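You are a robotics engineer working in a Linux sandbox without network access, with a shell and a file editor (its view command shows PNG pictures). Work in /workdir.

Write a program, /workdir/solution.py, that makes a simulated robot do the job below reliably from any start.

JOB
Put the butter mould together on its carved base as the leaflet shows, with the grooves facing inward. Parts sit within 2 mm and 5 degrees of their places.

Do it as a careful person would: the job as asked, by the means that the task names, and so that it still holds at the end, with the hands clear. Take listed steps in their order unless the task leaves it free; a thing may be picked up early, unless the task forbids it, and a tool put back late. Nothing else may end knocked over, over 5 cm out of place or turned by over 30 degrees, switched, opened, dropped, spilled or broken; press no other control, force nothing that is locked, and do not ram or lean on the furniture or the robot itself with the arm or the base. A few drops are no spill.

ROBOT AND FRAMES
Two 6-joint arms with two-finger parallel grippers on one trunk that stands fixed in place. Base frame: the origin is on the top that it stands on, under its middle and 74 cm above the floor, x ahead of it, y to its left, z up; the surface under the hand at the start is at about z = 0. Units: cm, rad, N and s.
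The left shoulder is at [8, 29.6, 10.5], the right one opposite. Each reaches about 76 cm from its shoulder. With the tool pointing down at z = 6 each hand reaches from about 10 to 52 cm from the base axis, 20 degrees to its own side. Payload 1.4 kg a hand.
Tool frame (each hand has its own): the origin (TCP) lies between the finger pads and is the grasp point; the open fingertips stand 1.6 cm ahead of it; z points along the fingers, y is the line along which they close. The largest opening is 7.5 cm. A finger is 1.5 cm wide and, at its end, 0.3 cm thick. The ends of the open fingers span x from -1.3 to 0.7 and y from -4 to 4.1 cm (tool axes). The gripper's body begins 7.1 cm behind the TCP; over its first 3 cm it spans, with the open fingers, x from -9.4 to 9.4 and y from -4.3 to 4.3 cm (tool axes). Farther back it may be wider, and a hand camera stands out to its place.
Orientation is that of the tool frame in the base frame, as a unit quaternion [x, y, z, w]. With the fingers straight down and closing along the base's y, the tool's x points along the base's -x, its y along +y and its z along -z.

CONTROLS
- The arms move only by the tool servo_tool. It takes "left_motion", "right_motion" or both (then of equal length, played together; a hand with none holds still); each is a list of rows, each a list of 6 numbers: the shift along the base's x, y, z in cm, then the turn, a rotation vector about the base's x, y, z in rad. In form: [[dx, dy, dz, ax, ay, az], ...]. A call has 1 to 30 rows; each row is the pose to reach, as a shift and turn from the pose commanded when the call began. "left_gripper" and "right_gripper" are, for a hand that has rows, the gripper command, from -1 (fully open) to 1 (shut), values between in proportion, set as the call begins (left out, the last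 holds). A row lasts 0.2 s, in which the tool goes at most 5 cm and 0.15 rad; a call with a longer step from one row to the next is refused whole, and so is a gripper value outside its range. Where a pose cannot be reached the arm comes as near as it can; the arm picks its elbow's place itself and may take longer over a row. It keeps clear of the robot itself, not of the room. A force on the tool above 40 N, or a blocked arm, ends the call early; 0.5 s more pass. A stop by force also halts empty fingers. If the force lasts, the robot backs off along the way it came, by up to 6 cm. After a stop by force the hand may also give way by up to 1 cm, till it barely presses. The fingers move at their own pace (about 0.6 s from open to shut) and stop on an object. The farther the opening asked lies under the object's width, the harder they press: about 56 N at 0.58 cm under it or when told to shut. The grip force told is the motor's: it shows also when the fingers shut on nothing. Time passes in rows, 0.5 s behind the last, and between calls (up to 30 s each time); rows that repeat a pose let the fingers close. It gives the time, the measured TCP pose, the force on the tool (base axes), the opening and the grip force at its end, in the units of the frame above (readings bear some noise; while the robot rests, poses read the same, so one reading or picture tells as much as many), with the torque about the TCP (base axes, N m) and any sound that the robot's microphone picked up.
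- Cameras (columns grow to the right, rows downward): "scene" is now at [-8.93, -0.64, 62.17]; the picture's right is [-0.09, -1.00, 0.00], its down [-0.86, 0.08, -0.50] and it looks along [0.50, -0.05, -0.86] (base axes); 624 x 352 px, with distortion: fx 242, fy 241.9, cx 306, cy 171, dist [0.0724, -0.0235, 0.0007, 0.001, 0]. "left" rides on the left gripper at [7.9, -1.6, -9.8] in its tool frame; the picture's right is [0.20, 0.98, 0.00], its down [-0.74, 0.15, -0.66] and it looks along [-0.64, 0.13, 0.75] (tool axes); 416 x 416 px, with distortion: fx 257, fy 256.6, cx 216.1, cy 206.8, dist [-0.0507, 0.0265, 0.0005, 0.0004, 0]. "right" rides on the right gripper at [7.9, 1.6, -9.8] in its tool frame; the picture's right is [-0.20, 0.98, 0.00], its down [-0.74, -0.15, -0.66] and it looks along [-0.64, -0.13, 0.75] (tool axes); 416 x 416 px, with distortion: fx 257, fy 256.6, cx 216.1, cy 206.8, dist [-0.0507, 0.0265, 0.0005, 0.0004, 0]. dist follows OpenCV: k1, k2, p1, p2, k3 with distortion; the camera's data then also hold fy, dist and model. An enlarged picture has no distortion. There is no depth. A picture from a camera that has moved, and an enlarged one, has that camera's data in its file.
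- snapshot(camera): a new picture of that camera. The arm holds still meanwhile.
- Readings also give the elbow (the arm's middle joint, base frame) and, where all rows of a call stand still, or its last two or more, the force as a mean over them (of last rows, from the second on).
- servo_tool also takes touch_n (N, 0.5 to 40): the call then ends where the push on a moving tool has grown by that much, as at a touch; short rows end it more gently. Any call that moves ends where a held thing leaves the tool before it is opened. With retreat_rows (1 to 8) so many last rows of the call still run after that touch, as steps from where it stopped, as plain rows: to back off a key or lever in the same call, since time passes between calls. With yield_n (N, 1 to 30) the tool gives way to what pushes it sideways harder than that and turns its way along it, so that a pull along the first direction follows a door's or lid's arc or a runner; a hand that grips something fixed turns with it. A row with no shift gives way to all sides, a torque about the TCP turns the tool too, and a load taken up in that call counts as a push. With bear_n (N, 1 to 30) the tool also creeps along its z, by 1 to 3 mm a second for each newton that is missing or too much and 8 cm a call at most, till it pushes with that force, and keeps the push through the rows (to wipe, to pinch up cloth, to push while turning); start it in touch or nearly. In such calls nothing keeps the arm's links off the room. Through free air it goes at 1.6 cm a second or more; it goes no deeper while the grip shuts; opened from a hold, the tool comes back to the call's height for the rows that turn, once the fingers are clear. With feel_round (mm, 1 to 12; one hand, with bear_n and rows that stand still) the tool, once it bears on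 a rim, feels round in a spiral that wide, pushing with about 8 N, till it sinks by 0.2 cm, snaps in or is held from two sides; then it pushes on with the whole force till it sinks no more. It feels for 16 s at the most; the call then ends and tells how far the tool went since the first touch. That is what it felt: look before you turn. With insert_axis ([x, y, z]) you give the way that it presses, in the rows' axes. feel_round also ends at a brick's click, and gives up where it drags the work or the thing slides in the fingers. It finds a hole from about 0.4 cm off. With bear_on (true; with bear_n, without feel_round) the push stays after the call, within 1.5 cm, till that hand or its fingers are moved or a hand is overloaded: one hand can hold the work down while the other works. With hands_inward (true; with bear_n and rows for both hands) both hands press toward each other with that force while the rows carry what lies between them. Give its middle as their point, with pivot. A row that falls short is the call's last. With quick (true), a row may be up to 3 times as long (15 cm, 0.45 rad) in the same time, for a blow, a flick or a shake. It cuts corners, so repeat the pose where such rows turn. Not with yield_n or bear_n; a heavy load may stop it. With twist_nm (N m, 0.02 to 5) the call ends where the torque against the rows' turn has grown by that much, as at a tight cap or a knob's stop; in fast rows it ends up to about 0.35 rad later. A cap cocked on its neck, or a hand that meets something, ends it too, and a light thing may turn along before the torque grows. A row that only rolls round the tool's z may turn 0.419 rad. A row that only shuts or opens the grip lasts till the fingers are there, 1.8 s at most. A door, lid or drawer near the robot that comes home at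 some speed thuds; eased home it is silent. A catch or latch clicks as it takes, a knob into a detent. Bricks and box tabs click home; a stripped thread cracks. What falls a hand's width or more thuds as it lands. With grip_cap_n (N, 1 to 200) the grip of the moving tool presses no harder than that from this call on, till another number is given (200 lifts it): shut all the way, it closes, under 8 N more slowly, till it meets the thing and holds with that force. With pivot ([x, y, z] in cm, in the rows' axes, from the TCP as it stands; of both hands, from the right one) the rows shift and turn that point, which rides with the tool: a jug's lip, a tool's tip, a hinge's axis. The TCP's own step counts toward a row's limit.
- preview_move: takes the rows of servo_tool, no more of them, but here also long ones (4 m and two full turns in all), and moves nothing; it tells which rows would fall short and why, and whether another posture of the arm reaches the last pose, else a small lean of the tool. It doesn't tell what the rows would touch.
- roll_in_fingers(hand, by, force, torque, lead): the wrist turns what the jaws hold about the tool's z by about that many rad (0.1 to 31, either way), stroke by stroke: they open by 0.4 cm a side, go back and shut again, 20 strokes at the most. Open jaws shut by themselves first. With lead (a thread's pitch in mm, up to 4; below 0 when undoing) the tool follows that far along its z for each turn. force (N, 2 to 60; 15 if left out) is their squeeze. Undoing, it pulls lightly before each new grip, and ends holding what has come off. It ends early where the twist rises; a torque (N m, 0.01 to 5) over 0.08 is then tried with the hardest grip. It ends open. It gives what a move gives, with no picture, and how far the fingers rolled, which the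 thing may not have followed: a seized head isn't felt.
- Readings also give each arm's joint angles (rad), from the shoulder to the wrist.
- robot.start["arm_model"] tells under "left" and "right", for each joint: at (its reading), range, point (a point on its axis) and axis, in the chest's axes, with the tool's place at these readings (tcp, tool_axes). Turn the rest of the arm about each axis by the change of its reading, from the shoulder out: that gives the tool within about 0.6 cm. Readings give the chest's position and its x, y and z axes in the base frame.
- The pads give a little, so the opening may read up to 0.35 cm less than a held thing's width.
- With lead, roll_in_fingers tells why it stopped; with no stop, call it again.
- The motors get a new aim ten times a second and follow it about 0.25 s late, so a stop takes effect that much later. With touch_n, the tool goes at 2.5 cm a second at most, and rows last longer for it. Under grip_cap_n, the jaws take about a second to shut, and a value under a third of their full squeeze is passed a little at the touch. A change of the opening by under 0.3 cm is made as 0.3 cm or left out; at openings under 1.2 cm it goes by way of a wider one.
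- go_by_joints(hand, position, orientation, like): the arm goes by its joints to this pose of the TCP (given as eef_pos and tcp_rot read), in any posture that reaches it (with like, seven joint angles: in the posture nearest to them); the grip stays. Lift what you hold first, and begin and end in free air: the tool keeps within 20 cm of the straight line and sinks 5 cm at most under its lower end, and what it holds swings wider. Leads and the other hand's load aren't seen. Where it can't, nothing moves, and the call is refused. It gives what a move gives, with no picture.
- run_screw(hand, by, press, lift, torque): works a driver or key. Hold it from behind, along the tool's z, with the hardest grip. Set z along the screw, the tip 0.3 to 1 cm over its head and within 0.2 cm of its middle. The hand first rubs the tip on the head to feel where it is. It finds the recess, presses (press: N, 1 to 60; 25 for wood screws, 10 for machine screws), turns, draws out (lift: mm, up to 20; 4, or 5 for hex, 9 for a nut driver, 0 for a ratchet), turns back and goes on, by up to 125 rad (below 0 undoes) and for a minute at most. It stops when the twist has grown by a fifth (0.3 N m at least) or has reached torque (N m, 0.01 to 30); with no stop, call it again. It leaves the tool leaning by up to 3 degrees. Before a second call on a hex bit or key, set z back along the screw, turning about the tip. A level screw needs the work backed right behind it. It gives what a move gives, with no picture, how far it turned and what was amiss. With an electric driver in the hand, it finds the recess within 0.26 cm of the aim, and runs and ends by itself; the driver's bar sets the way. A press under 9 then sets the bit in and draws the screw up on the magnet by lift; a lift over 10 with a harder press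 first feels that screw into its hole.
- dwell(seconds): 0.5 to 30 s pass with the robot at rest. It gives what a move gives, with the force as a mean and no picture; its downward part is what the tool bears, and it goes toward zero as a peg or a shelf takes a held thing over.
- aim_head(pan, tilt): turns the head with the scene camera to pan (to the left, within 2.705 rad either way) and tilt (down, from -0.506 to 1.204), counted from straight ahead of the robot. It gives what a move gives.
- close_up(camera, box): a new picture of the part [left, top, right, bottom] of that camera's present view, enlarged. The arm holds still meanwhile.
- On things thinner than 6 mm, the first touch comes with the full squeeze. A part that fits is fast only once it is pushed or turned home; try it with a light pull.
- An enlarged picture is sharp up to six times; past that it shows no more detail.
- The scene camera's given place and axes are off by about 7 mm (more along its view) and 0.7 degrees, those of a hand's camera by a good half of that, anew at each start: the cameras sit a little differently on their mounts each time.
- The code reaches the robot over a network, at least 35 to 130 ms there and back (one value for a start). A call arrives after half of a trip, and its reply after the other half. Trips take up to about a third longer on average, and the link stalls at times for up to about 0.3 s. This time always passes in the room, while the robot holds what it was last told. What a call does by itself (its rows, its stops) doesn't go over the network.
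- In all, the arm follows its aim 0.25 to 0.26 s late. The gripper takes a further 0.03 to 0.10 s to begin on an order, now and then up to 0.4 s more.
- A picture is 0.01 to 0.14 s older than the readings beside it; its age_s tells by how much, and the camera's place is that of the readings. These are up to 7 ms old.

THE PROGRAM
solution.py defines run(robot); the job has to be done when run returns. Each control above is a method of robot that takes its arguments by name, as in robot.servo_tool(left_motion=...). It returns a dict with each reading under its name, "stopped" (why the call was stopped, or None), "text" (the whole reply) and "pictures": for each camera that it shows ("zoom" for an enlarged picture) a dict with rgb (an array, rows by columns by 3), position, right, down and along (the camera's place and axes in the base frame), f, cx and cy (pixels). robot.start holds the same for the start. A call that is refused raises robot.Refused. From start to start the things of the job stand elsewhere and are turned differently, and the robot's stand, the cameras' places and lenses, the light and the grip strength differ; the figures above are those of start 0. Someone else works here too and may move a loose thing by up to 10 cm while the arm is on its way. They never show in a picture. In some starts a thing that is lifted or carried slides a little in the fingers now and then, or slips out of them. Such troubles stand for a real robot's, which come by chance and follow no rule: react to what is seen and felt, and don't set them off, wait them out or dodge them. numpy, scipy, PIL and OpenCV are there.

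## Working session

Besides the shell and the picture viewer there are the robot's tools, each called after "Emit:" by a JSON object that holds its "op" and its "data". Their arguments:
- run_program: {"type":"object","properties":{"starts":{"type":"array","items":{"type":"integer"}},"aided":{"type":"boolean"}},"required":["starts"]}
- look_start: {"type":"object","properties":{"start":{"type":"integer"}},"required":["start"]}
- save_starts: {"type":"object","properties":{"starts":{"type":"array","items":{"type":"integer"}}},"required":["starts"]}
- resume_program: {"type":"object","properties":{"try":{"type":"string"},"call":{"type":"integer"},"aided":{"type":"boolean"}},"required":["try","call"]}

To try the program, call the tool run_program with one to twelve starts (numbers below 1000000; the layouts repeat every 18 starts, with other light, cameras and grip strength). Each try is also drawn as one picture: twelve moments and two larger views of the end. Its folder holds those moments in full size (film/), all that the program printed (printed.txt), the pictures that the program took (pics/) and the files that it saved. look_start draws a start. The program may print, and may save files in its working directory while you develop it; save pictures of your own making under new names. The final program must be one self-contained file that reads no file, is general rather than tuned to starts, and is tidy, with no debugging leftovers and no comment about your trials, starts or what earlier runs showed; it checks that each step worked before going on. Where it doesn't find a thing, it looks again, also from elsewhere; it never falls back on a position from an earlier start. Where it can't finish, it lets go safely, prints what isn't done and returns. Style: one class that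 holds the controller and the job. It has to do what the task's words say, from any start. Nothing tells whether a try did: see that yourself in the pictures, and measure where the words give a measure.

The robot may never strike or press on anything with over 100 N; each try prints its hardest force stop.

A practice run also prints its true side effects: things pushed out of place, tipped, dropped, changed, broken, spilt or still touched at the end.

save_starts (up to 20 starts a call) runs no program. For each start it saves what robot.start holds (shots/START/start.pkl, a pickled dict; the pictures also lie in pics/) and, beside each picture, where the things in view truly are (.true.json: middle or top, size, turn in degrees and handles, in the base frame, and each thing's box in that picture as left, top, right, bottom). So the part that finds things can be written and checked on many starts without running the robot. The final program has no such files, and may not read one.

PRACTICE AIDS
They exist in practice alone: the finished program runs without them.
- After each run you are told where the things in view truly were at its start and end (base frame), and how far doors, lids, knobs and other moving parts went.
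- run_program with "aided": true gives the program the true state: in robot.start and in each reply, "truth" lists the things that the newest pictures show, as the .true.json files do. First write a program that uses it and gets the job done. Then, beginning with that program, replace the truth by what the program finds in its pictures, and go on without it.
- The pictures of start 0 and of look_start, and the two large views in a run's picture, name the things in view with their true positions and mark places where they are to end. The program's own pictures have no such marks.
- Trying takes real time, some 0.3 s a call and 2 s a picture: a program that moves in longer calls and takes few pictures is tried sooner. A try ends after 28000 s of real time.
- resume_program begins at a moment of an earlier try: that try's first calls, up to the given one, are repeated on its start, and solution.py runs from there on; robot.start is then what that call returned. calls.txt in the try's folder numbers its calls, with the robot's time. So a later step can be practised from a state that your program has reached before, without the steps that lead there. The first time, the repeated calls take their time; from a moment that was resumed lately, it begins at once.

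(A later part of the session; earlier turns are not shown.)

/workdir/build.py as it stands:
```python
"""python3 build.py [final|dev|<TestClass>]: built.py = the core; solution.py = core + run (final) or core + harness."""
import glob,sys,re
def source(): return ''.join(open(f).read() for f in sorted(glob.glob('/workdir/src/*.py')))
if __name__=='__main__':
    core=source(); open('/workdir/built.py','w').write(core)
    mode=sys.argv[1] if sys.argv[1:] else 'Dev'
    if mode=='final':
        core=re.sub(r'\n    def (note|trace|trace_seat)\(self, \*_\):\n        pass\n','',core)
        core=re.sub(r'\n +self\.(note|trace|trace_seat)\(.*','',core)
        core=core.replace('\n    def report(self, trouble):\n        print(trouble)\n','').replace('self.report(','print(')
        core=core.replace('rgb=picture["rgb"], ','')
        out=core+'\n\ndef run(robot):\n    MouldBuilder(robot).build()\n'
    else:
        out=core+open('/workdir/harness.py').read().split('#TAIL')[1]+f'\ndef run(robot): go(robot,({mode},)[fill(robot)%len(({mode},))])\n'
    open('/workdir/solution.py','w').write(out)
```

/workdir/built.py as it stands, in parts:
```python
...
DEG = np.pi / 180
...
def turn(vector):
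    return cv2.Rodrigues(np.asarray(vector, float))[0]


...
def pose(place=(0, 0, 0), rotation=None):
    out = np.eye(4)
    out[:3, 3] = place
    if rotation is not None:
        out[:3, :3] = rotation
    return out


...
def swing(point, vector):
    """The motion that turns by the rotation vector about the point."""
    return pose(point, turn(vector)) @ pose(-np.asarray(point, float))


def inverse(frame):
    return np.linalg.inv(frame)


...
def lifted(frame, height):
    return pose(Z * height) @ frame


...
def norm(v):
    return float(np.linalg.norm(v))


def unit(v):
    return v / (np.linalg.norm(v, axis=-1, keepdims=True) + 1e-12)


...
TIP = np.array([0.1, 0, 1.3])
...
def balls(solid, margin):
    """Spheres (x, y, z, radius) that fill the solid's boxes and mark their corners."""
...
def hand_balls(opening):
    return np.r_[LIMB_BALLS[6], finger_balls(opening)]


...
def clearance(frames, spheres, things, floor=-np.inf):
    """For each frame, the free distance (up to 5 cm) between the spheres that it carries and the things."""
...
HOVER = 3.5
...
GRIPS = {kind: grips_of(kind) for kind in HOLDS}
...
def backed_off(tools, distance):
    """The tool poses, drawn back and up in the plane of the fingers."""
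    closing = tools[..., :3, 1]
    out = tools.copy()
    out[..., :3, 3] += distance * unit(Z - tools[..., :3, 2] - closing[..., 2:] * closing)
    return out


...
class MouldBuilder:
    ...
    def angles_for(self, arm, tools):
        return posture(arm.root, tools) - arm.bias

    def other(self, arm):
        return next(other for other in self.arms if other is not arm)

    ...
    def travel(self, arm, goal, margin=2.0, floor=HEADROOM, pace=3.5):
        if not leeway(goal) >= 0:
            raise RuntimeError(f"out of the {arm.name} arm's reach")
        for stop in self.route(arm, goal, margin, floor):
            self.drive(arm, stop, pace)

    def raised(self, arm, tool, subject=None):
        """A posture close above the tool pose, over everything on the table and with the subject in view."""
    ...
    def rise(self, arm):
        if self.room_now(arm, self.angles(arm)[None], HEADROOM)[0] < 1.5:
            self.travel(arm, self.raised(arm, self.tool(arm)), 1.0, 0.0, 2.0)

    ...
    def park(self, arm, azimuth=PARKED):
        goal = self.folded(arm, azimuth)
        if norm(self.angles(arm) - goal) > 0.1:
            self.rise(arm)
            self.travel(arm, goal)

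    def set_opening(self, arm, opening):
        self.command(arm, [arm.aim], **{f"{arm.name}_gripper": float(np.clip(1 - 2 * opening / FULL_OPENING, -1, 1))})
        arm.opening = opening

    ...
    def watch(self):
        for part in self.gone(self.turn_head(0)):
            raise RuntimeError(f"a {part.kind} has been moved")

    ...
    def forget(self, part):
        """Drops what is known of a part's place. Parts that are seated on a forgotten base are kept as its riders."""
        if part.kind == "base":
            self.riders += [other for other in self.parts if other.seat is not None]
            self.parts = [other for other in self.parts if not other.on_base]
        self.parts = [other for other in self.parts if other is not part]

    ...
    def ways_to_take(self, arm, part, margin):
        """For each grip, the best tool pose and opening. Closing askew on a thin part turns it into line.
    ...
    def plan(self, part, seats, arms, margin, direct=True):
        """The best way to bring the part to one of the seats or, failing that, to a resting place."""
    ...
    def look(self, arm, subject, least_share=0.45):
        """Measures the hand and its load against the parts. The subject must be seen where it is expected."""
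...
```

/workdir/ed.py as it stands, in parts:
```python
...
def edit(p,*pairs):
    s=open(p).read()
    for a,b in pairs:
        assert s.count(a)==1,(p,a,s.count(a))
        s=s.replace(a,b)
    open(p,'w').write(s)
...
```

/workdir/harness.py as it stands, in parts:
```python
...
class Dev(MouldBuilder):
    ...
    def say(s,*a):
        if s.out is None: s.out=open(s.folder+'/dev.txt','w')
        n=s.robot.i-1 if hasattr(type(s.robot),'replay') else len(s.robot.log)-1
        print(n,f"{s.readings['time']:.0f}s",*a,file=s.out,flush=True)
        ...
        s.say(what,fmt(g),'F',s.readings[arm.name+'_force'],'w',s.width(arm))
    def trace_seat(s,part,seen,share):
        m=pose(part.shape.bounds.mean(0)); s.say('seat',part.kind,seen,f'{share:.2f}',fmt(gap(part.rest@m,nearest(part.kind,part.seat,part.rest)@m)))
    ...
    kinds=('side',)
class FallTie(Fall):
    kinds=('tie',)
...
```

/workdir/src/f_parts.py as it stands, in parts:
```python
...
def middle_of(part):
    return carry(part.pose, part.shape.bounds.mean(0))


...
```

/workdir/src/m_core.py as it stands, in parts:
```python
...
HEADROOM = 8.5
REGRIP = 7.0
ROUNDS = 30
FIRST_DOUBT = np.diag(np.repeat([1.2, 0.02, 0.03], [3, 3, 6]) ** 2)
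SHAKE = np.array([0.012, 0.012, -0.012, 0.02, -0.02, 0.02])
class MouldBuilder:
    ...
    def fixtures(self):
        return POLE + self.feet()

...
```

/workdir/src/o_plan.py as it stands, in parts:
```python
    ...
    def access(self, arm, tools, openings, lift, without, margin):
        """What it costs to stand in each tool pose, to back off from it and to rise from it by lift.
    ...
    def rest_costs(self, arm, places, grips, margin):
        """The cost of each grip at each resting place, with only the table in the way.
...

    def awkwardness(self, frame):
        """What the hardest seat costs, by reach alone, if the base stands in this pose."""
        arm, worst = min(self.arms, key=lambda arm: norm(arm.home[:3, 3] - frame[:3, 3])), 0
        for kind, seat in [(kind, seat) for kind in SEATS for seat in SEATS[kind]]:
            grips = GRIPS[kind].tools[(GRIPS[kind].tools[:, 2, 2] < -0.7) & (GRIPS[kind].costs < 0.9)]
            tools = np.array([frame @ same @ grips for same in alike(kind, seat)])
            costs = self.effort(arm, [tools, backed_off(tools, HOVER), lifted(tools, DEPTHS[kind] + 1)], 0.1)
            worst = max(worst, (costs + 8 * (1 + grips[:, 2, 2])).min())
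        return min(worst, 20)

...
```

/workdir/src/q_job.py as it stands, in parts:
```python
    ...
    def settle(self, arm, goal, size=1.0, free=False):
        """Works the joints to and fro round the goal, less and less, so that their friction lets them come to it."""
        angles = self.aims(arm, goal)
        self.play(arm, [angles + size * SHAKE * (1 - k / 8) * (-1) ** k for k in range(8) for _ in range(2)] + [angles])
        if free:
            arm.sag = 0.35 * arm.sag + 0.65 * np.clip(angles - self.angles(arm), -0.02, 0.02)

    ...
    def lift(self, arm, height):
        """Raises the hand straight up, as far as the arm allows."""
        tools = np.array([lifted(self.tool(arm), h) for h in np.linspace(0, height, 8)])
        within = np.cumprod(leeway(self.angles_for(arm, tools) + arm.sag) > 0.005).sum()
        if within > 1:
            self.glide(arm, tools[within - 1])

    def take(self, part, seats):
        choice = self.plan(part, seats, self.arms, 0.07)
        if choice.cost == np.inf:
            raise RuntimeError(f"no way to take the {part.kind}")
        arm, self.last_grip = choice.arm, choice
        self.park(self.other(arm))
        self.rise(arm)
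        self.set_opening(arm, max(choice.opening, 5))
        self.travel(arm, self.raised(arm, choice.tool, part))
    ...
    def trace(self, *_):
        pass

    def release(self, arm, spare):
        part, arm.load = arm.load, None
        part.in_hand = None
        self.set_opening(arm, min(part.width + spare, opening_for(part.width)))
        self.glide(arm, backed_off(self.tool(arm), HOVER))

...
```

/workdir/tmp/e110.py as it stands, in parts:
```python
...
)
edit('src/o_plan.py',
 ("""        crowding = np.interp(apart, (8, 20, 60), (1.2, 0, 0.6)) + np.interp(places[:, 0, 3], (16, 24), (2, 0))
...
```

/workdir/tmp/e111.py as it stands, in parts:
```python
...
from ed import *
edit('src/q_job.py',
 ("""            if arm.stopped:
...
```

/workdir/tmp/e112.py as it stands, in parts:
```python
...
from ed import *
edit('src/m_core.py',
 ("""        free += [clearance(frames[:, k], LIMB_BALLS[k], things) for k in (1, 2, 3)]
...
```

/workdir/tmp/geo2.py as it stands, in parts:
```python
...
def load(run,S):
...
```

Emit:
{"op": "run_program", "data": {"starts": [412,413,414,415,416,417,418,419,420,421,422,423]}}

```text
start 412: the program ran to its end; ended at 451 s after 276 calls; force stops 0; side effects: none; picture: runs/045_start412/film.png
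truly, at the start (base frame, cm): carved mould base middle [41.6, 10.4, 1.1], turned -88.0 degrees; grooved mould side middle [42.8, 45.0, 3.1], turned -134.0 degrees; mould end board middle [19.6, 10.4, 2.7], turned -155.0 degrees; brass tie middle [24.1, 27.5, 1.3], turned -93.0 degrees; grooved mould side middle [56.9, 35.2, 3.1], turned -123.0 degrees; mould end board middle [29.6, -0.6, 2.7], turned -145.0 degrees; brass tie middle [12.9, -0.7, 1.3], turned 158.0 degrees; butter plunger middle [59.7, 21.2, 4.2], turned 157.0 degrees; glazed butter bowl middle [23.5, -43.3, 3.6], turned 135.0 degrees; butter mould leaflet middle [60.2, -5.8, 13.3], turned -135.0 degrees
truly, at the end (base frame, cm): carved mould base middle [41.6, 10.4, 1.1], turned -88.0 degrees; grooved mould side middle [37.9, 10.3, 4.5], turned -88.0 degrees; mould end board middle [41.8, 4.6, 4.9], turned -88.0 degrees; brass tie middle [41.2, 17.8, 7.1], turned -88.0 degrees; grooved mould side middle [45.3, 10.6, 4.5], turned 92.0 degrees; mould end board middle [41.3, 16.2, 4.9], turned -88.0 degrees; brass tie middle [41.8, 3.0, 7.1], turned -88.0 degrees; butter plunger middle [41.6, 10.4, 6.4], turned 93.0 degrees; glazed butter bowl middle [23.5, -43.3, 3.6], turned 135.0 degrees
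The butter mould is put together.

start 413: the program ran to its end; ended at 555 s after 329 calls; force stops 0; side effects: none; picture: runs/045_start413/film.png
truly, at the start (base frame, cm): carved mould base middle [43.1, -11.7, 1.1], turned 33.0 degrees; grooved mould side middle [15.3, -14.1, 3.1], turned -31.0 degrees; mould end board middle [42.8, -32.9, 2.7], turned -39.0 degrees; brass tie middle [55.3, -17.7, 1.3], turned 159.0 degrees; grooved mould side middle [30.3, 10.9, 3.1], turned -22.0 degrees; mould end board middle [60.5, -36.1, 2.7], turned -56.0 degrees; brass tie middle [73.6, -30.9, 1.3], turned 68.0 degrees; butter plunger middle [26.2, -26.2, 4.2], turned 96.0 degrees; coarse salt crock middle [21.2, 45.3, 6.0], turned -30.0 degrees; butter mould leaflet middle [63.7, 2.2, 13.3], turned -44.0 degrees
truly, at the end (base frame, cm): carved mould base middle [41.8, -13.5, 1.1], turned 53.0 degrees; grooved mould side middle [38.9, -11.4, 4.5], turned -127.0 degrees; mould end board middle [38.3, -18.2, 4.9], turned -127.0 degrees; brass tie middle [37.3, -19.5, 7.1], turned 53.0 degrees; grooved mould side middle [44.8, -15.8, 4.5], turned 53.0 degrees; mould end board middle [45.3, -8.9, 4.9], turned -127.0 degrees; brass tie middle [46.3, -7.7, 7.1], turned 53.0 degrees; butter plunger middle [41.9, -13.5, 6.4], turned 53.0 degrees; coarse salt crock middle [21.2, 45.3, 6.0], turned -30.0 degrees
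The butter mould is put together.

start 414: the program ran to its end; ended at 454 s after 279 calls; force stops 0; side effects: none; picture: runs/045_start414/film.png
truly, at the start (base frame, cm): carved mould base middle [33.6, -8.9, 1.1], turned -9.0 degrees; grooved mould side middle [12.6, -14.0, 3.1], turned -41.0 degrees; mould end board middle [23.5, -25.0, 2.7], turned -60.0 degrees; brass tie middle [50.4, -23.1, 1.3], turned 14.0 degrees; grooved mould side middle [12.3, 7.9, 3.1], turned -15.0 degrees; mould end board middle [27.3, -29.7, 2.7], turned -10.0 degrees; brass tie middle [63.9, -19.1, 1.3], turned 180.0 degrees; butter plunger middle [25.7, 12.9, 4.2], turned -161.0 degrees; butter mould leaflet middle [55.2, 11.3, 13.3], turned -43.0 degrees; coarse salt crock middle [14.1, 52.3, 6.0], turned -30.0 degrees
truly, at the end (base frame, cm): carved mould base middle [33.6, -8.9, 1.1], turned -9.0 degrees; grooved mould side middle [33.0, -12.6, 4.5], turned -9.0 degrees; mould end board middle [27.9, -8.0, 4.9], turned -9.0 degrees; brass tie middle [26.3, -7.8, 7.1], turned 171.0 degrees; grooved mould side middle [34.1, -5.3, 4.5], turned 171.0 degrees; mould end board middle [39.3, -9.8, 4.9], turned 171.0 degrees; brass tie middle [40.9, -10.1, 7.1], turned 172.0 degrees; butter plunger middle [33.5, -9.0, 6.4], turned 171.0 degrees; coarse salt crock middle [14.1, 52.3, 6.0], turned -30.0 degrees
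The butter mould is put together.

start 415: the program ran to its end; ended at 498 s after 302 calls; force stops 0; side effects: none; picture: runs/045_start415/film.png
truly, at the start (base frame, cm): carved mould base middle [30.2, 32.6, 1.1], turned -49.0 degrees; grooved mould side middle [53.7, 39.7, 3.1], turned -130.0 degrees; mould end board middle [26.6, 12.2, 2.7], turned -170.0 degrees; brass tie middle [31.6, 1.7, 1.3], turned -13.0 degrees; grooved mould side middle [58.8, 35.3, 3.1], turned -148.0 degrees; mould end board middle [25.1, -3.6, 2.7], turned -137.0 degrees; brass tie middle [44.7, 9.4, 1.3], turned 162.0 degrees; butter plunger middle [61.2, 24.0, 4.2], turned -140.0 degrees; glazed butter bowl middle [23.5, -43.3, 3.6], turned 135.0 degrees; butter mould leaflet middle [63.4, -0.9, 13.3], turned -136.0 degrees
truly, at the end (base frame, cm): carved mould base middle [30.2, 32.6, 1.1], turned -49.0 degrees; grooved mould side middle [33.0, 35.0, 4.5], turned 131.0 degrees; mould end board middle [34.0, 28.2, 4.9], turned -49.0 degrees; brass tie middle [35.1, 27.0, 7.1], turned 131.0 degrees; grooved mould side middle [27.5, 30.1, 4.5], turned -49.0 degrees; mould end board middle [26.4, 37.0, 4.9], turned -49.0 degrees; brass tie middle [25.4, 38.1, 7.1], turned -49.0 degrees; butter plunger middle [30.2, 32.6, 6.4], turned -50.0 degrees; glazed butter bowl middle [23.5, -43.3, 3.6], turned 135.0 degrees
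The butter mould is put together.

start 416: the program ran to its end; ended at 470 s after 292 calls; force stops 0; side effects: none; picture: runs/045_start416/film.png
truly, at the start (base frame, cm): carved mould base middle [34.4, -16.7, 1.1], turned 44.0 degrees; grooved mould side middle [8.8, -10.9, 3.1], turned -6.0 degrees; mould end board middle [37.2, -31.5, 2.7], turned -31.0 degrees; brass tie middle [48.8, -28.9, 1.3], turned 62.0 degrees; grooved mould side middle [17.7, -6.7, 3.1], turned -36.0 degrees; mould end board middle [42.3, -41.9, 2.7], turned -52.0 degrees; brass tie middle [57.0, -41.2, 1.3], turned 164.0 degrees; butter plunger middle [20.7, 15.5, 4.2], turned 58.0 degrees; butter mould leaflet middle [59.2, -4.2, 13.3], turned -46.0 degrees; coarse salt crock middle [14.1, 45.3, 6.0], turned -30.0 degrees
truly, at the end (base frame, cm): carved mould base middle [34.4, -16.8, 1.1], turned 44.0 degrees; grooved mould side middle [36.9, -19.4, 4.5], turned 44.0 degrees; mould end board middle [38.5, -12.8, 4.9], turned -136.0 degrees; brass tie middle [29.0, -21.9, 7.1], turned 44.0 degrees; grooved mould side middle [31.8, -14.1, 4.5], turned -136.0 degrees; mould end board middle [30.2, -20.8, 4.9], turned -136.0 degrees; brass tie middle [39.6, -11.6, 7.1], turned 44.0 degrees; butter plunger middle [34.3, -16.7, 6.4], turned 44.0 degrees; coarse salt crock middle [14.1, 45.3, 6.0], turned -30.0 degrees
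a plunger has been moved
The butter mould is put together.

start 417: the program ran to its end; ended at 501 s after 306 calls; force stops 0; side effects: none; picture: runs/045_start417/film.png
truly, at the start (base frame, cm): carved mould base middle [36.5, -16.7, 1.1], turned -141.0 degrees; grooved mould side middle [17.8, -9.7, 3.1], turned -30.0 degrees; mould end board middle [46.2, -36.6, 2.7], turned -75.0 degrees; brass tie middle [74.4, -30.3, 1.3], turned -99.0 degrees; grooved mould side middle [24.0, 1.0, 3.1], turned -26.0 degrees; mould end board middle [56.3, -30.2, 2.7], turned -45.0 degrees; brass tie middle [64.4, -35.8, 1.3], turned -140.0 degrees; butter plunger middle [28.3, 12.6, 4.2], turned 46.0 degrees; coarse salt crock middle [21.2, 45.3, 6.0], turned -30.0 degrees; butter mould leaflet middle [57.4, 1.1, 13.3], turned -51.0 degrees
truly, at the end (base frame, cm): carved mould base middle [36.5, -16.7, 1.1], turned -141.0 degrees; grooved mould side middle [38.8, -19.6, 4.5], turned 39.0 degrees; mould end board middle [31.9, -20.4, 4.9], turned -141.0 degrees; brass tie middle [30.6, -21.5, 7.1], turned -140.0 degrees; grooved mould side middle [34.1, -13.9, 4.5], turned -141.0 degrees; mould end board middle [41.0, -13.0, 4.9], turned -141.0 degrees; brass tie middle [42.3, -12.0, 7.1], turned -141.0 degrees; butter plunger middle [36.4, -16.7, 6.4], turned 39.0 degrees; coarse salt crock middle [21.2, 45.3, 6.0], turned -30.0 degrees
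The butter mould is put together.

start 418: the program ran to its end; ended at 442 s after 283 calls; force stops 0; side effects: none; picture: runs/045_start418/film.png
truly, at the start (base frame, cm): carved mould base middle [30.3, -27.0, 1.1], turned 49.0 degrees; grooved mould side middle [15.1, -4.8, 3.1], turned -61.0 degrees; mould end board middle [43.8, -31.7, 2.7], turned -50.0 degrees; brass tie middle [40.7, -13.2, 1.3], turned 177.0 degrees; grooved mould side middle [20.9, 2.8, 3.1], turned -31.0 degrees; mould end board middle [50.1, -40.1, 2.7], turned -37.0 degrees; brass tie middle [65.6, -28.2, 1.3], turned -84.0 degrees; butter plunger middle [42.3, -0.3, 4.2], turned 149.0 degrees; coarse salt crock middle [21.2, 45.3, 6.0], turned -30.0 degrees; butter mould leaflet middle [53.7, 13.2, 13.3], turned -45.0 degrees
truly, at the end (base frame, cm): carved mould base middle [30.3, -27.0, 1.1], turned 49.0 degrees; grooved mould side middle [27.5, -24.6, 4.5], turned -131.0 degrees; mould end board middle [26.5, -31.4, 4.9], turned -131.0 degrees; brass tie middle [35.1, -21.4, 7.1], turned 49.0 degrees; grooved mould side middle [33.1, -29.4, 4.5], turned 49.0 degrees; mould end board middle [34.1, -22.6, 4.9], turned -131.0 degrees; brass tie middle [25.4, -32.6, 7.1], turned -131.0 degrees; butter plunger middle [30.2, -27.0, 6.4], turned 49.0 degrees; coarse salt crock middle [21.2, 45.3, 6.0], turned -30.0 degrees
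The butter mould is put together.

start 419: the program ran to its end; ended at 630 s after 382 calls; force stops 0; side effects: none; picture: runs/045_start419/film.png
truly, at the start (base frame, cm): carved mould base middle [42.4, -12.8, 1.1], turned -20.0 degrees; grooved mould side middle [13.2, -16.9, 3.1], turned -70.0 degrees; mould end board middle [51.2, -31.3, 2.7], turned -72.0 degrees; brass tie middle [68.9, -29.4, 1.3], turned 23.0 degrees; grooved mould side middle [25.7, 7.0, 3.1], turned -38.0 degrees; mould end board middle [57.8, -36.3, 2.7], turned -56.0 degrees; brass tie middle [28.8, -21.5, 1.3], turned 35.0 degrees; butter plunger middle [38.9, 21.7, 4.2], turned 83.0 degrees; coarse salt crock middle [21.2, 45.3, 6.0], turned -30.0 degrees; butter mould leaflet middle [62.0, 3.6, 13.3], turned -45.0 degrees
truly, at the end (base frame, cm): carved mould base middle [42.4, -12.8, 1.1], turned -20.0 degrees; grooved mould side middle [43.6, -9.4, 4.5], turned 160.0 degrees; mould end board middle [36.9, -10.9, 4.9], turned -20.0 degrees; brass tie middle [49.3, -15.4, 7.1], turned 160.0 degrees; grooved mould side middle [41.1, -16.3, 4.5], turned -20.0 degrees; mould end board middle [47.9, -14.8, 4.9], turned -20.0 degrees; brass tie middle [35.4, -10.4, 7.1], turned 160.0 degrees; butter plunger middle [42.4, -12.9, 6.4], turned -20.0 degrees; coarse salt crock middle [21.2, 45.3, 6.0], turned -30.0 degrees
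out of the left arm's reach
out of the left arm's reach
The butter mould is put together.

start 420: the program ran to its end; ended at 481 s after 284 calls; force stops 0; side effects: none; picture: runs/045_start420/film.png
truly, at the start (base frame, cm): carved mould base middle [25.4, -9.6, 1.1], turned -140.0 degrees; grooved mould side middle [3.7, -14.1, 3.1], turned -36.0 degrees; mould end board middle [35.4, -31.5, 2.7], turned -53.0 degrees; brass tie middle [46.8, -22.2, 1.3], turned 16.0 degrees; grooved mould side middle [10.7, 4.5, 3.1], turned -73.0 degrees; mould end board middle [35.3, -38.9, 2.7], turned -22.0 degrees; brass tie middle [16.2, -24.6, 1.3], turned 110.0 degrees; butter plunger middle [21.6, 23.5, 4.2], turned -43.0 degrees; coarse salt crock middle [10.6, 48.8, 6.0], turned -30.0 degrees; butter mould leaflet middle [51.6, 8.1, 13.3], turned -44.0 degrees
truly, at the end (base frame, cm): carved mould base middle [25.4, -9.6, 1.1], turned -140.0 degrees; grooved mould side middle [27.7, -12.4, 4.5], turned 40.0 degrees; mould end board middle [20.9, -13.3, 4.9], turned 40.0 degrees; brass tie middle [19.5, -14.4, 7.1], turned 39.0 degrees; grooved mould side middle [23.0, -6.7, 4.5], turned -140.0 degrees; mould end board middle [29.8, -5.8, 4.9], turned -140.0 degrees; brass tie middle [31.0, -4.8, 7.1], turned 40.0 degrees; butter plunger middle [25.3, -9.7, 6.4], turned -140.0 degrees; coarse salt crock middle [10.6, 48.8, 6.0], turned -30.0 degrees
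The butter mould is put together.

start 421: the program ran to its end; ended at 267 s after 261 calls; force stops 0; side effects: none; picture: runs/045_start421/film.png
truly, at the start (base frame, cm): carved mould base middle [44.6, 20.7, 1.1], turned -28.0 degrees; grooved mould side middle [51.3, 50.1, 3.1], turned -113.0 degrees; mould end board middle [18.7, 23.8, 2.7], turned -144.0 degrees; brass tie middle [37.3, 3.5, 1.3], turned -164.0 degrees; grooved mould side middle [63.1, 32.1, 3.1], turned -161.0 degrees; mould end board middle [25.8, 2.9, 2.7], turned -113.0 degrees; brass tie middle [31.2, 10.2, 1.3], turned -33.0 degrees; butter plunger middle [30.3, 37.6, 4.2], turned 122.0 degrees; glazed butter bowl middle [23.5, -36.3, 3.6], turned 135.0 degrees; butter mould leaflet middle [60.0, 0.9, 13.3], turned -137.0 degrees
truly, at the end (base frame, cm): carved mould base middle [44.3, 22.6, 1.1], turned -39.0 degrees; grooved mould side middle [46.6, 25.5, 4.5], turned 141.0 degrees; mould end board middle [18.7, 23.8, 2.7], turned -144.0 degrees; brass tie middle [37.3, 3.5, 1.3], turned -164.0 degrees; grooved mould side middle [62.5, 36.5, 0.7], turned 121.0 degrees; mould end board middle [25.8, 2.9, 2.7], turned -113.0 degrees; brass tie middle [31.2, 10.2, 1.3], turned -33.0 degrees; butter plunger middle [30.3, 37.6, 4.2], turned 122.0 degrees; glazed butter bowl middle [23.5, -36.3, 3.6], turned 135.0 degrees
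the side slipped out of the fingers
no way to take the side
no way to take the side
no way to take the side
no way to take the side
no way to take the side
no way to take the side
no way to take the side
no way to take the side
no way to take the side
no way to take the side
no way to take the side
no way to take the side
no way to take the side
no way to take the side
no way to take the side
no way to take the side
no way to take the side
no way to take the side
no way to take the side
no way to take the side
no way to take the side
no way to take the side
no way to take the side
no way to take the side
no way to take the side
no way to take the side
no way to take the side
no way to take the side
no way to take the side
Not done: 1 x side, 2 x board, 2 x tie, 1 x plunger

start 422: the program ran to its end; ended at 513 s after 301 calls; force stops 0; side effects: none; picture: runs/045_start422/film.png
truly, at the start (base frame, cm): carved mould base middle [46.7, -16.8, 1.1], turned 33.0 degrees; grooved mould side middle [18.5, -17.1, 3.1], turned -35.0 degrees; mould end board middle [30.4, -31.6, 2.7], turned -69.0 degrees; brass tie middle [27.8, -15.8, 1.3], turned 9.0 degrees; grooved mould side middle [19.3, -4.8, 3.1], turned -82.0 degrees; mould end board middle [47.8, -40.2, 2.7], turned -41.0 degrees; brass tie middle [54.7, -47.1, 1.3], turned 84.0 degrees; butter plunger middle [27.3, 12.1, 4.2], turned 89.0 degrees; coarse salt crock middle [21.2, 45.3, 6.0], turned -30.0 degrees; butter mould leaflet middle [61.9, 1.6, 13.3], turned -43.0 degrees
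truly, at the end (base frame, cm): carved mould base middle [44.5, -19.8, 1.1], turned 43.0 degrees; grooved mould side middle [47.0, -22.6, 4.5], turned 43.0 degrees; mould end board middle [40.2, -23.8, 4.9], turned -137.0 degrees; brass tie middle [50.0, -14.8, 7.1], turned -136.0 degrees; grooved mould side middle [42.0, -17.1, 4.5], turned -137.0 degrees; mould end board middle [48.8, -15.9, 4.9], turned -137.0 degrees; brass tie middle [39.1, -24.9, 7.1], turned 43.0 degrees; butter plunger middle [44.4, -19.8, 6.4], turned 43.0 degrees; coarse salt crock middle [21.2, 45.3, 6.0], turned -30.0 degrees
The butter mould is put together.

start 423: the program ran to its end; ended at 452 s after 274 calls; force stops 0; side effects: none; picture: runs/045_start423/film.png
truly, at the start (base frame, cm): carved mould base middle [36.8, -3.8, 1.1], turned 146.0 degrees; grooved mould side middle [10.4, 2.0, 3.1], turned -51.0 degrees; mould end board middle [32.3, -30.7, 2.7], turned -30.0 degrees; brass tie middle [56.2, -33.2, 1.3], turned 77.0 degrees; grooved mould side middle [13.3, 5.8, 3.1], turned -45.0 degrees; mould end board middle [40.6, -33.6, 2.7], turned -5.0 degrees; brass tie middle [24.0, -10.2, 1.3], turned -172.0 degrees; butter plunger middle [21.6, 11.3, 4.2], turned -127.0 degrees; butter mould leaflet middle [49.9, 14.5, 13.3], turned -46.0 degrees; coarse salt crock middle [14.1, 52.3, 6.0], turned -30.0 degrees
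truly, at the end (base frame, cm): carved mould base middle [36.8, -3.8, 1.1], turned 146.0 degrees; grooved mould side middle [38.9, -0.7, 4.5], turned 146.0 degrees; mould end board middle [32.0, -0.6, 4.9], turned -34.0 degrees; brass tie middle [30.6, 0.4, 7.1], turned 145.0 degrees; grooved mould side middle [34.7, -6.9, 4.5], turned -34.0 degrees; mould end board middle [41.6, -7.1, 4.9], turned 146.0 degrees; brass tie middle [42.9, -7.9, 7.1], turned 146.0 degrees; butter plunger middle [36.8, -3.8, 6.4], turned 146.0 degrees; coarse salt crock middle [14.1, 52.3, 6.0], turned -30.0 degrees; butter mould leaflet middle [49.9, 14.5, 13.3], turned -46.0 degrees
The butter mould is put together.
```

```bash
cd /workdir && cp solution.py tmp/final_v4.py && python3 - <<'E'
import cv2
im=cv2.imread('runs/045_start421/film.png'); cv2.imwrite('tmp/v421.png',im[600:,:660])
E
sed -n '/^HOVER/,/^SEATS/p;/^PAD/,/^SEATS/p' solution.py | uniq | head -30; awk '$2>120 && $2<190 {printf "%s:%s%s ",$1,$2,substr($4,1,3)}' runs/045_start421/calls.txt
```

```text
PAD = TIP - Z * 0.5
SPARE = 2.0
HOVER = 3.5
RIM = 7.6
HOLDS = {"base": [(Y, 5.84, (0, 0, z), 0) for z in (2.1, 2.3)],
         "side": [(Y, 1.4, (x, 0, 5), abs(x) / 3.5) for x in (-3.5, 0, 3.5)]
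         + [(Z, 6.2, (x, 0, 3.1), 2) for x in (-4, 4)],
         "board": [(X, 0.8, (0, y, 4.4), abs(y) / 1.5) for y in (-1.5, 0, 1.5)]
         + [(Z, 5.4, (0, y, 2.7), 2) for y in (-2.3, 2.3)] + [(Y, 6.9, (0, 0, 4.2), 4)],
         "tie": [(X, 1.1, (0, 0, z), 0) for z in (2.2, 2.4, 2.6)] + [(X, 1.1, (0, y, 1.9), 1) for y in (-3.8, 0, 3.8)]
         + [(Z, 1.2, (0, y, 2), 2) for y in (-3, 0, 3)],
         "plunger": [(turn(Z * a * DEG) @ X, 3.0, (0, 0, 7.1), 0) for a in range(0, 180, 20)]
         + [(Z, 1.25, (x, y, 0.62), 3) for x in (-4.4, 4.4) for y in (-2, 2)]}
SEATS = {"side": [flat_pose(0, -3.7, 1.4, 0), flat_pose(0, 3.7, 1.4, np.pi)],
73:121.0ser 74:121.1sna 75:121.2sna 76:122.8ser 77:127.2ser 78:127.2sna 79:128.5ser 80:129.8ser 81:133.8ser 82:134.7ser 83:136.1ser 84:140.4ser 85:144.6ser 86:147.9ser 87:150.7ser 88:153.2ser 89:153.3sna 90:153.4clo 91:153.5clo 92:153.6clo 93:153.7clo 94:153.8clo 95:155.3sna 96:155.4clo 97:155.4clo 98:155.6clo 99:155.6clo 100:155.7clo 101:157.1sna 102:157.2clo 103:157.3clo 104:157.4clo 105:157.4clo 106:157.5clo 107:158.6sna 108:158.7clo 109:158.8clo 110:158.9clo 111:158.9clo 112:159.0clo 113:166.8sna 114:167.0clo 115:167.1clo 116:167.1clo 117:167.2clo 118:167.3clo 119:168.9sna 120:169.1clo 121:169.1clo 122:169.2clo 123:169.3clo 124:169.4clo 125:170.4sna 126:170.6clo 127:170.6clo 128:170.7clo 129:170.8clo 130:170.9clo 131:179.4sna 132:179.5clo 133:179.6clo 134:179.7clo 135:179.7clo 136:179.8clo 137:181.2sna 138:181.3clo 139:181.4clo 140:181.5clo 141:181.6clo 142:181.7clo 143:183.1sna 144:183.2clo 145:183.3clo 146:183.3clo 147:183.4clo 
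```

View /workdir/tmp/v421.png

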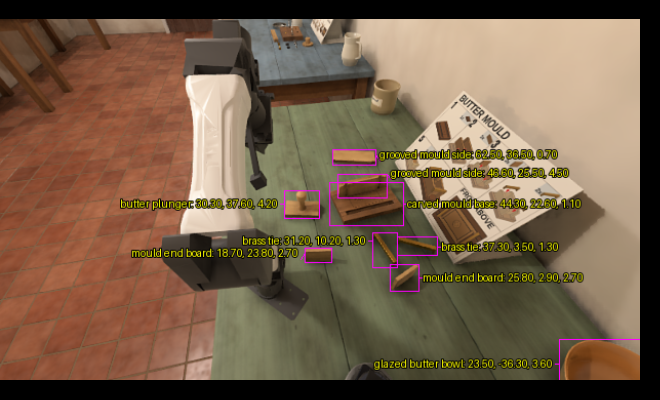

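```bash
cd /workdir && python3 - <<'E'
from ed import edit
edit('src/o_plan.py',
('''    def awkwardness(self, frame):''','''    def ways_to_slide(self, arm, part):
        """For each free direction, the cheapest push of the shut fingertips through the part's middle."""
        middle, spheres = middle_of(part) * (1, 1, 0), hand_balls(0)
        outward = unit((middle - arm.root[:3, 3]) * (1, 1, 0))
        down = pose(middle, np.c_[-outward, np.cross(Z, outward), -Z])
        hands = [swing(middle, np.cross(outward, Z) * tilt) @ down @ pose(-TIP, turn(Z * roll * DEG))
                 for tilt in (0, 0.25, 0.5, 0.75) for roll in (0, 90, 180, 270)]
        hands = np.array([lifted(hand, 0.2 - clearance(hand[None], spheres, [], 0)[0]) for hand in hands])
        others = self.room + self.fixtures() + [other for other in self.parts if other is not part]
        for way in [turn(Z * angle * DEG) @ X for angle in range(0, 360, 20)]:
            places = np.array([pose(way * SLIDE * share) @ part.rest for share in (0, 0.3, 0.6, 1)])
            free = clearance(places, balls(part.shape, 0), others)
            if free.min() < min(free[0] - 0.1, 1):
                continue
            behind = np.array([pose(-way * distance) @ hands for distance in np.arange(1, 14, 0.5)])
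            clear = clearance(behind.reshape(-1, 4, 4), spheres, [part]).reshape(len(behind), -1) > 0.6
            tools, shut = behind[clear.argmax(0), np.arange(len(hands))], np.zeros(len(hands))
            costs = sum(self.access(arm, pose(way * SLIDE * share) @ tools, shut, 2, part if share else None, 0.07)
                        for share in (0, 0.5, 1)) / 3
            taking = min(self.rest_costs(taker, places[-1:], GRIPS[part.kind], 0.12).min() for taker in self.arms)
            place_cost = min(taking, 15) + 0.3 * max(norm(middle + way * SLIDE - arm.root[:3, 3]) - 40, 0) - free[-1]
            yield Record(cost=costs.min() + place_cost, arm=arm, tool=tools[costs.argmin()], way=way)

    def awkwardness(self, frame):'''))
edit('src/m_core.py',('REGRIP = 7.0\n','REGRIP = 7.0\nSLIDE = 7.0\n'))
t=open('src/q_job.py').read()
print(t[t.index('    def take(self'):t.index('    def release')])
E
```

```text
    def take(self, part, seats):
        choice = self.plan(part, seats, self.arms, 0.07)
        if choice.cost == np.inf:
            raise RuntimeError(f"no way to take the {part.kind}")
        arm, self.last_grip = choice.arm, choice
        self.park(self.other(arm))
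        self.rise(arm)
        self.set_opening(arm, max(choice.opening, 5))
        self.travel(arm, self.raised(arm, choice.tool, part))
        self.watch()
        self.look(arm, part)
        choice = self.plan(part, seats, [arm], 0.04)
        if choice.cost == np.inf:
            raise RuntimeError(f"no way to take the {part.kind}")
        self.last_grip, in_part = choice, inverse(part.pose) @ choice.tool
        self.set_opening(arm, choice.opening)
        self.travel(arm, self.angles_for(arm, backed_off(choice.tool, HOVER)), 1.0, 0.0, 2.0)
        self.look(arm, part)
        self.glide(arm, backed_off(part.pose @ in_part, HOVER - 1))
        self.glide(arm, part.pose @ in_part)
        self.settle(arm, part.pose @ in_part)
        self.trace('at grip', arm, part.pose @ in_part)
        self.set_opening(arm, 0)
        if abs(self.width(arm) - choice.width + 0.1) > 0.35:
            self.set_opening(arm, choice.opening)
            raise RuntimeError(f"the fingers missed the {part.kind}")
        height = DEPTHS[part.kind] + 1 if part.on_base else 2
        arm.load, part.width, part.in_hand = part, choice.width, inverse(choice.grip)
        part.on_base, part.seat, part.tries = False, None, 0
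        self.lift(arm, height)
        return arm

    def trace(self, *_):
        pass
```

```bash
cd /workdir && python3 - <<'E'
from ed import edit
edit('src/q_job.py',
('''    def take(self, part, seats):
        choice = self.plan(part, seats, self.arms, 0.07)
        if choice.cost == np.inf:
            raise RuntimeError(f"no way to take the {part.kind}")
        arm, self.last_grip = choice.arm, choice
        self.park(self.other(arm))
        self.rise(arm)
        self.set_opening(arm, max(choice.opening, 5))
        self.travel(arm, self.raised(arm, choice.tool, part))
        self.watch()
        self.look(arm, part)
        choice = self.plan(part, seats, [arm], 0.04)
        if choice.cost == np.inf:
            raise RuntimeError(f"no way to take the {part.kind}")
        self.last_grip, in_part = choice, inverse(part.pose) @ choice.tool
        self.set_opening(arm, choice.opening)
        self.travel(arm, self.angles_for(arm, backed_off(choice.tool, HOVER)), 1.0, 0.0, 2.0)
        self.look(arm, part)
''','''    def approach(self, arm, part, tool, opening):
        """Brings the hand over the tool pose and looks at the part from there."""
        self.park(self.other(arm))
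        self.rise(arm)
        self.set_opening(arm, max(opening, 5))
        self.travel(arm, self.raised(arm, tool, part))
        self.watch()
        self.look(arm, part)

    def hover(self, arm, part, tool, opening):
        self.set_opening(arm, opening)
        self.travel(arm, self.angles_for(arm, backed_off(tool, HOVER)), 1.0, 0.0, 2.0)
        self.look(arm, part)

    def slide(self, part):
        """Pushes a loose part over the table to a handier place, where it has to be found anew."""
        pushes = [push for arm in self.arms for push in self.ways_to_slide(arm, part) if push.cost < np.inf]
        if not pushes:
            return
        push = self.last_grip = min(pushes, key=lambda push: push.cost + self.chance.uniform(0, 1))
        arm, in_part = push.arm, inverse(part.pose) @ push.tool
        self.approach(arm, part, push.tool, 0)
        self.hover(arm, part, part.pose @ in_part, 0)
        self.settle(arm, lifted(part.pose @ in_part, 2), free=True)
        self.glide(arm, part.pose @ in_part, 0.5)
        self.trace('at push', arm, part.pose @ in_part)
        self.forget(part)
        for distance in (SLIDE, SLIDE - 1):
            self.glide(arm, pose(push.way * distance) @ part.pose @ in_part, 0.4)
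            self.trace('pushed', arm, pose(push.way * distance) @ part.pose @ in_part)
        self.lift(arm, 4)

    def choose_grip(self, part, seats, arms, margin):
        """The plan for taking the part. If no grip can reach it where it lies, it is slid elsewhere for the next try."""
        choice = self.plan(part, seats, arms, margin)
        if choice.cost < np.inf:
            self.last_grip = choice
            return choice
        loose = part.kind != "base" and not part.on_base
        if loose and all(self.ways_to_take(arm, part, margin).costs.min() == np.inf for arm in arms):
            self.slide(part)
        raise RuntimeError(f"no way to take the {part.kind} from where it was")

    def take(self, part, seats):
        choice = self.choose_grip(part, seats, self.arms, 0.07)
        arm = choice.arm
        self.approach(arm, part, choice.tool, choice.opening)
        choice = self.choose_grip(part, seats, [arm], 0.04)
        in_part = inverse(part.pose) @ choice.tool
        self.hover(arm, part, choice.tool, choice.opening)
'''),
("push = self.last_grip = min(","push = min("),
("If no grip can reach it where it lies, it is slid elsewhere for the next try.","If no grip can reach it where it lies, it is slid to another place."))
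edit('harness.py',('''class FallTie(Fall):''','''class Slide(Fall):
    """Drops parts, then slides each once as if it could not be taken."""
    kinds=('side','board','tie')
    def choose_grip(s,part,seats,arms,margin):
        if not hasattr(s,'slid'): s.slid=set()
        if part.rest[2,2]<.9 and not part.on_base and part.kind not in s.slid:
            s.slid.add(part.kind); s.slide(part); raise RuntimeError('T slid '+part.kind)
        return super().choose_grip(part,seats,arms,margin)
class FallTie(Fall):'''),
('''    def trace_seat(s,part''','''    def slide(s,part):
        t=time.process_time(); s.say('slide',part.kind,middle_of(part)); super().slide(part); s.say('slide done, cpu',round(time.process_time()-t,1))
    def glide(s,arm,goal,pace=1.0):
        if pace==.4 and arm.load is None: s.say('push to',arm.name,goal[:3,3],'z',goal[:3,2])
        super().glide(arm,goal,pace)
    def trace_seat(s,part'''))
E
python3 build.py Dev; awk 'length>120' built.py
```

```text
(no output)
```

Emit:
{"op": "resume_program", "data": {"try": "045_start421", "call": 88}}

```text
start 421: the program ran to its end; ended at 432 s after 164 calls; force stops 0; side effects: none; picture: runs/046_start421/film.png
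truly, at the start (base frame, cm): carved mould base middle [44.6, 20.7, 1.1], turned -28.0 degrees; grooved mould side middle [51.3, 50.1, 3.1], turned -113.0 degrees; mould end board middle [18.7, 23.8, 2.7], turned -144.0 degrees; brass tie middle [37.3, 3.5, 1.3], turned -164.0 degrees; grooved mould side middle [63.1, 32.1, 3.1], turned -161.0 degrees; mould end board middle [25.8, 2.9, 2.7], turned -113.0 degrees; brass tie middle [31.2, 10.2, 1.3], turned -33.0 degrees; butter plunger middle [30.3, 37.6, 4.2], turned 122.0 degrees; glazed butter bowl middle [23.5, -36.3, 3.6], turned 135.0 degrees; butter mould leaflet middle [60.0, 0.9, 13.3], turned -137.0 degrees
truly, at the end (base frame, cm): carved mould base middle [44.4, 22.6, 1.1], turned -39.0 degrees; grooved mould side middle [46.7, 25.5, 4.5], turned 142.0 degrees; mould end board middle [18.7, 23.8, 2.7], turned -144.0 degrees; brass tie middle [37.3, 3.5, 1.3], turned -164.0 degrees; grooved mould side middle [25.1, -11.2, 3.1], turned -67.0 degrees; mould end board middle [25.8, 2.9, 2.7], turned -113.0 degrees; brass tie middle [31.2, 10.2, 1.3], turned -33.0 degrees; butter plunger middle [30.3, 37.6, 4.2], turned 122.0 degrees; glazed butter bowl middle [23.6, -36.3, 3.6], turned 135.0 degrees; butter mould leaflet middle [60.0, 0.9, 13.3], turned -137.0 degrees
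63 no way to take the side from where it was
85 no way to take the side from where it was
143 the right hand does not see the parts where they were
161 the right arm cannot rise
161 the right arm cannot rise
161 the right arm cannot rise
161 the right arm cannot rise
161 the right arm cannot rise
161 the right arm cannot rise
161 the right arm cannot rise
161 the right arm cannot rise
161 the right arm cannot rise
161 the right arm cannot rise
161 the right arm cannot rise
161 the right arm cannot rise
161 the right arm cannot rise
161 the right arm cannot rise
161 the right arm cannot rise
161 the right arm cannot rise
161 the right arm cannot rise
161 the right arm cannot rise
161 the right arm cannot rise
161 the right arm cannot rise
161 the right arm cannot rise
161 the right arm cannot rise
161 the right arm cannot rise
161 the right arm cannot rise
161 the right arm cannot rise
161 the right arm cannot rise
161 the right arm cannot rise
161 the right arm cannot rise
161 the right arm cannot rise
161 the right arm cannot rise
Not done: 1 x side, 2 x board, 2 x tie, 1 x plunger
calls 162 real 383 cpu 27 seated 1
```

```bash
cd /workdir && grep -v "^161" runs/046_start421/dev.txt | sed -n '/slide side/,$p' | cut -c1-175 | grep -v "seat side" | awk '!/look/ || /^1[45]/' | sed 's/survey:.*side(\([^)]*\))\(T[0-9]*\).*/survey side \1 \2/' | tail -48; python3 - <<'E'
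import pickle
log=pickle.load(open('/workdir/runs/046_start421/log.pkl','rb'))
r=[e[2] for e in log if 'right_eef_pos' in e[2]][-1]; print(r['right_eef_pos'],r['right_tcp_rot'],r['right_joint angles'],r['right_gripper_width'])
E
grep -n "^LOW\|^HIGH" built.py
```

```text
47 224s slide side [63.71 36.88  0.7 ]
60 252s at push [0.7 -0.8 4.6 | -0.17 -0.49 0.14] F [7.9, 0.7, -0.5] w 0.0
60 252s push to left [64.22 36.81  1.4 ] z [ 0.68  0.09 -0.73]
61 257s pushed [8.4 -1.5 9.7 | -0.03 -2.38 0.10] F [4.4, -0.3, 0.2] w 0.0
61 257s push to left [65.22 36.81  1.4 ] z [ 0.68  0.09 -0.73]
62 258s pushed [2.4 -0.5 7.0 | 0.23 -1.37 0.18] F [-8.1, -0.7, 1.3] w 0.0
63 260s slide done, cpu 1.4
63 260s TROUBLE no way to take the side from where it was
70 270s survey: base(45.6,22.7,1.1) board(19.8,23.6,2.7) side(47.9,25.6,4.6)S tie(32.5,10.1,1.3) tie(38.7,3.4,1.3) plunger(31.5,37.6,4.2) board(27.2,2.7,2.7) side(61.7,37.0,0.
70 270s plan side none
70 270s slide side [61.71 37.01  0.7 ]
82 296s at push [-0.6 -0.4 1.7 | -0.20 -0.23 -0.00] F [-0.4, 0.2, 1.0] w 0.0
82 296s push to left [60.02 36.92  1.51] z [ 0.48  0.06 -0.88]
83 300s pushed [11.6 -0.8 7.3 | -0.29 -2.69 0.11] F [3.9, 0.7, 1.2] w 0.0
83 300s push to left [61.02 36.92  1.51] z [ 0.48  0.06 -0.88]
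84 302s pushed [3.0 -1.9 4.8 | -0.35 -1.36 -0.02] F [-4.0, -0.8, 0.0] w 0.0
85 303s slide done, cpu 1.4
85 303s TROUBLE no way to take the side from where it was
93 312s survey: base(45.6,22.7,1.1) board(19.8,23.6,2.7) side(47.9,25.6,4.6)S tie(32.5,10.1,1.3) tie(38.7,3.4,1.3) plunger(31.5,37.6,4.2) board(27.2,2.8,2.7) side(57.6,36.9,0.
93 312s plan side at [60.42 38.14] n=1 left cost 27.7 slant 90 twist 0 pad [-4.   -0.22  3.1 ] -> rest [23.07  9.9   8.  ]
99 324s plan side at [60.43 37.99] n=1 left cost 29.7 slant 90 twist 0 pad [-4.   -0.22  3.1 ] -> rest [46.51 46.22  8.  ]
106 337s at grip [-0.7 -1.5 1.5 | 0.01 0.15 0.29] F [1.7, 1.1, 2.6] w 7.31
108 340s plan side at [60.02 37.76] n=1 left cost 23.2 slant 90 twist 0 pad [-4.   -0.22  3.1 ] -> rest [14.28  7.66  8.  ]
117 357s put down [-1.4 1.9 2.6 | 1.85 0.33 0.42] F [0.1, 0.6, 3.3] w 6.16
120 359s plan side at [14.23  7.33] n=1 right cost 10.3 slant 30 twist 0 pad [0. 0. 5.] -> rest [ 26. -11.  -0.]
129 378s plan side at [14.13  7.28] n=1 right cost 10.1 slant 38 twist 0 pad [0. 0. 5.] -> rest [28.  -9.5 -0. ]
136 390s at grip [-0.0 0.3 -0.2 | 0.16 -0.20 0.14] F [-0.2, -0.8, -0.6] w 3.41
138 392s plan side at [14.17  7.23] n=1 right cost 9.3 slant 38 twist 0 pad [0. 0. 5.] -> rest [ 28.5 -10.   -0. ]
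143 404s   look43 r sw=0.15 hand[0.2 1.4 2.1 | 0.60 -0.60 -0.06] st=1.1 base:68,0.43 side:19,0.50 tie:16,0.47 tie:47,0.42 plunger:36,0.73 side:121,0.58 load[1.7 0.0 -0.6 | -0.
143 404s   look44 r sw=0.25 hand[0.2 1.4 2.1 | 0.60 -0.60 -0.06] st=1.1 base:68,0.43 side:19,0.50 tie:16,0.47 tie:47,0.42 plunger:36,0.73 side:121,0.58 load[1.7 0.0 -0.6 | -0.
143 404s TROUBLE the right hand does not see the parts where they were
150 414s survey: base(45.6,22.8,1.1) board(19.8,23.6,2.7) side(47.9,25.6,4.6)S tie(32.5,10.1,1.3) tie(38.7,3.5,1.3) plunger(31.5,37.7,4.2) board(27.2,2.8,2.7) side(21.9,-40.9,
150 414s plan side at [ 21.71 -40.77] n=1 right cost 9.7 slant 38 twist 2 pad [0. 0. 5.] -> rest [ 26.5 -12.5  -0. ]
154 422s   look45 r sw=0.46 hand[7.7 -4.3 -3.3 | 0.18 0.00 -2.02] st=0.9 base:73,0.64 side:27,0.74 tie:12,0.26 tie:38,0.51 plunger:34,0.66 side:123,0.52 load[1.5 -0.0 -0.4 | -
154 422s   look46 r sw=0.56 hand[7.7 -4.3 -3.3 | 0.18 0.00 -2.02] st=0.9 base:73,0.64 side:27,0.74 tie:12,0.26 tie:38,0.51 plunger:34,0.66 side:123,0.52 load[1.5 -0.0 -0.4 | -
154 422s   look47 r sw=-1.00 hand[7.7 -4.6 -3.0 | 0.17 0.04 -2.02] st=0.9 base:75,0.62 side:27,0.68 tie:13,0.24 tie:38,0.48 plunger:24,0.72 side:90,0.59 load[-0.1 0.0 -0.0 | 0
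156 426s   look48 r sw=0.16 hand[3.8 1.6 5.1 | -0.39 0.60 -0.00] st=1.7 base:29,0.76 side:30,0.62 tie:14,0.62 tie:35,0.43 plunger:16,0.56 board:18,0.57 side:84,0.47 load[0.0 0
156 426s   look49 r sw=0.26 hand[3.8 1.6 5.1 | -0.39 0.60 -0.00] st=1.7 base:29,0.76 side:30,0.62 tie:14,0.62 tie:35,0.43 plunger:16,0.56 board:18,0.57 side:84,0.47 load[0.0 0
156 426s   look50 r sw=-1.00 hand[3.7 1.6 5.1 | -0.40 0.57 -0.00] st=1.7 base:29,0.72 side:30,0.62 tie:14,0.62 tie:35,0.43 plunger:17,0.62 board:18,0.50 side:125,0.61 load[-0.
158 430s put down [7.2 -9.1 15.0 | -2.26 -2.28 -1.36] F [1.2, 0.4, 7.0] w 1.3
[26.95, -13.82, 10.2] [0.702, -0.481, -0.46, -0.252] [0.178, 0.206, 0.0, 1.941, 1.511, 0.543, -2.058] 3.41
497:LOW = np.array([-2.55, -1.536, -1.536, -1.536, -1.536, -2.06])
498:HIGH = np.array([2.55, 2.06, 1.483, 1.536, 1.536, 2.06])
```

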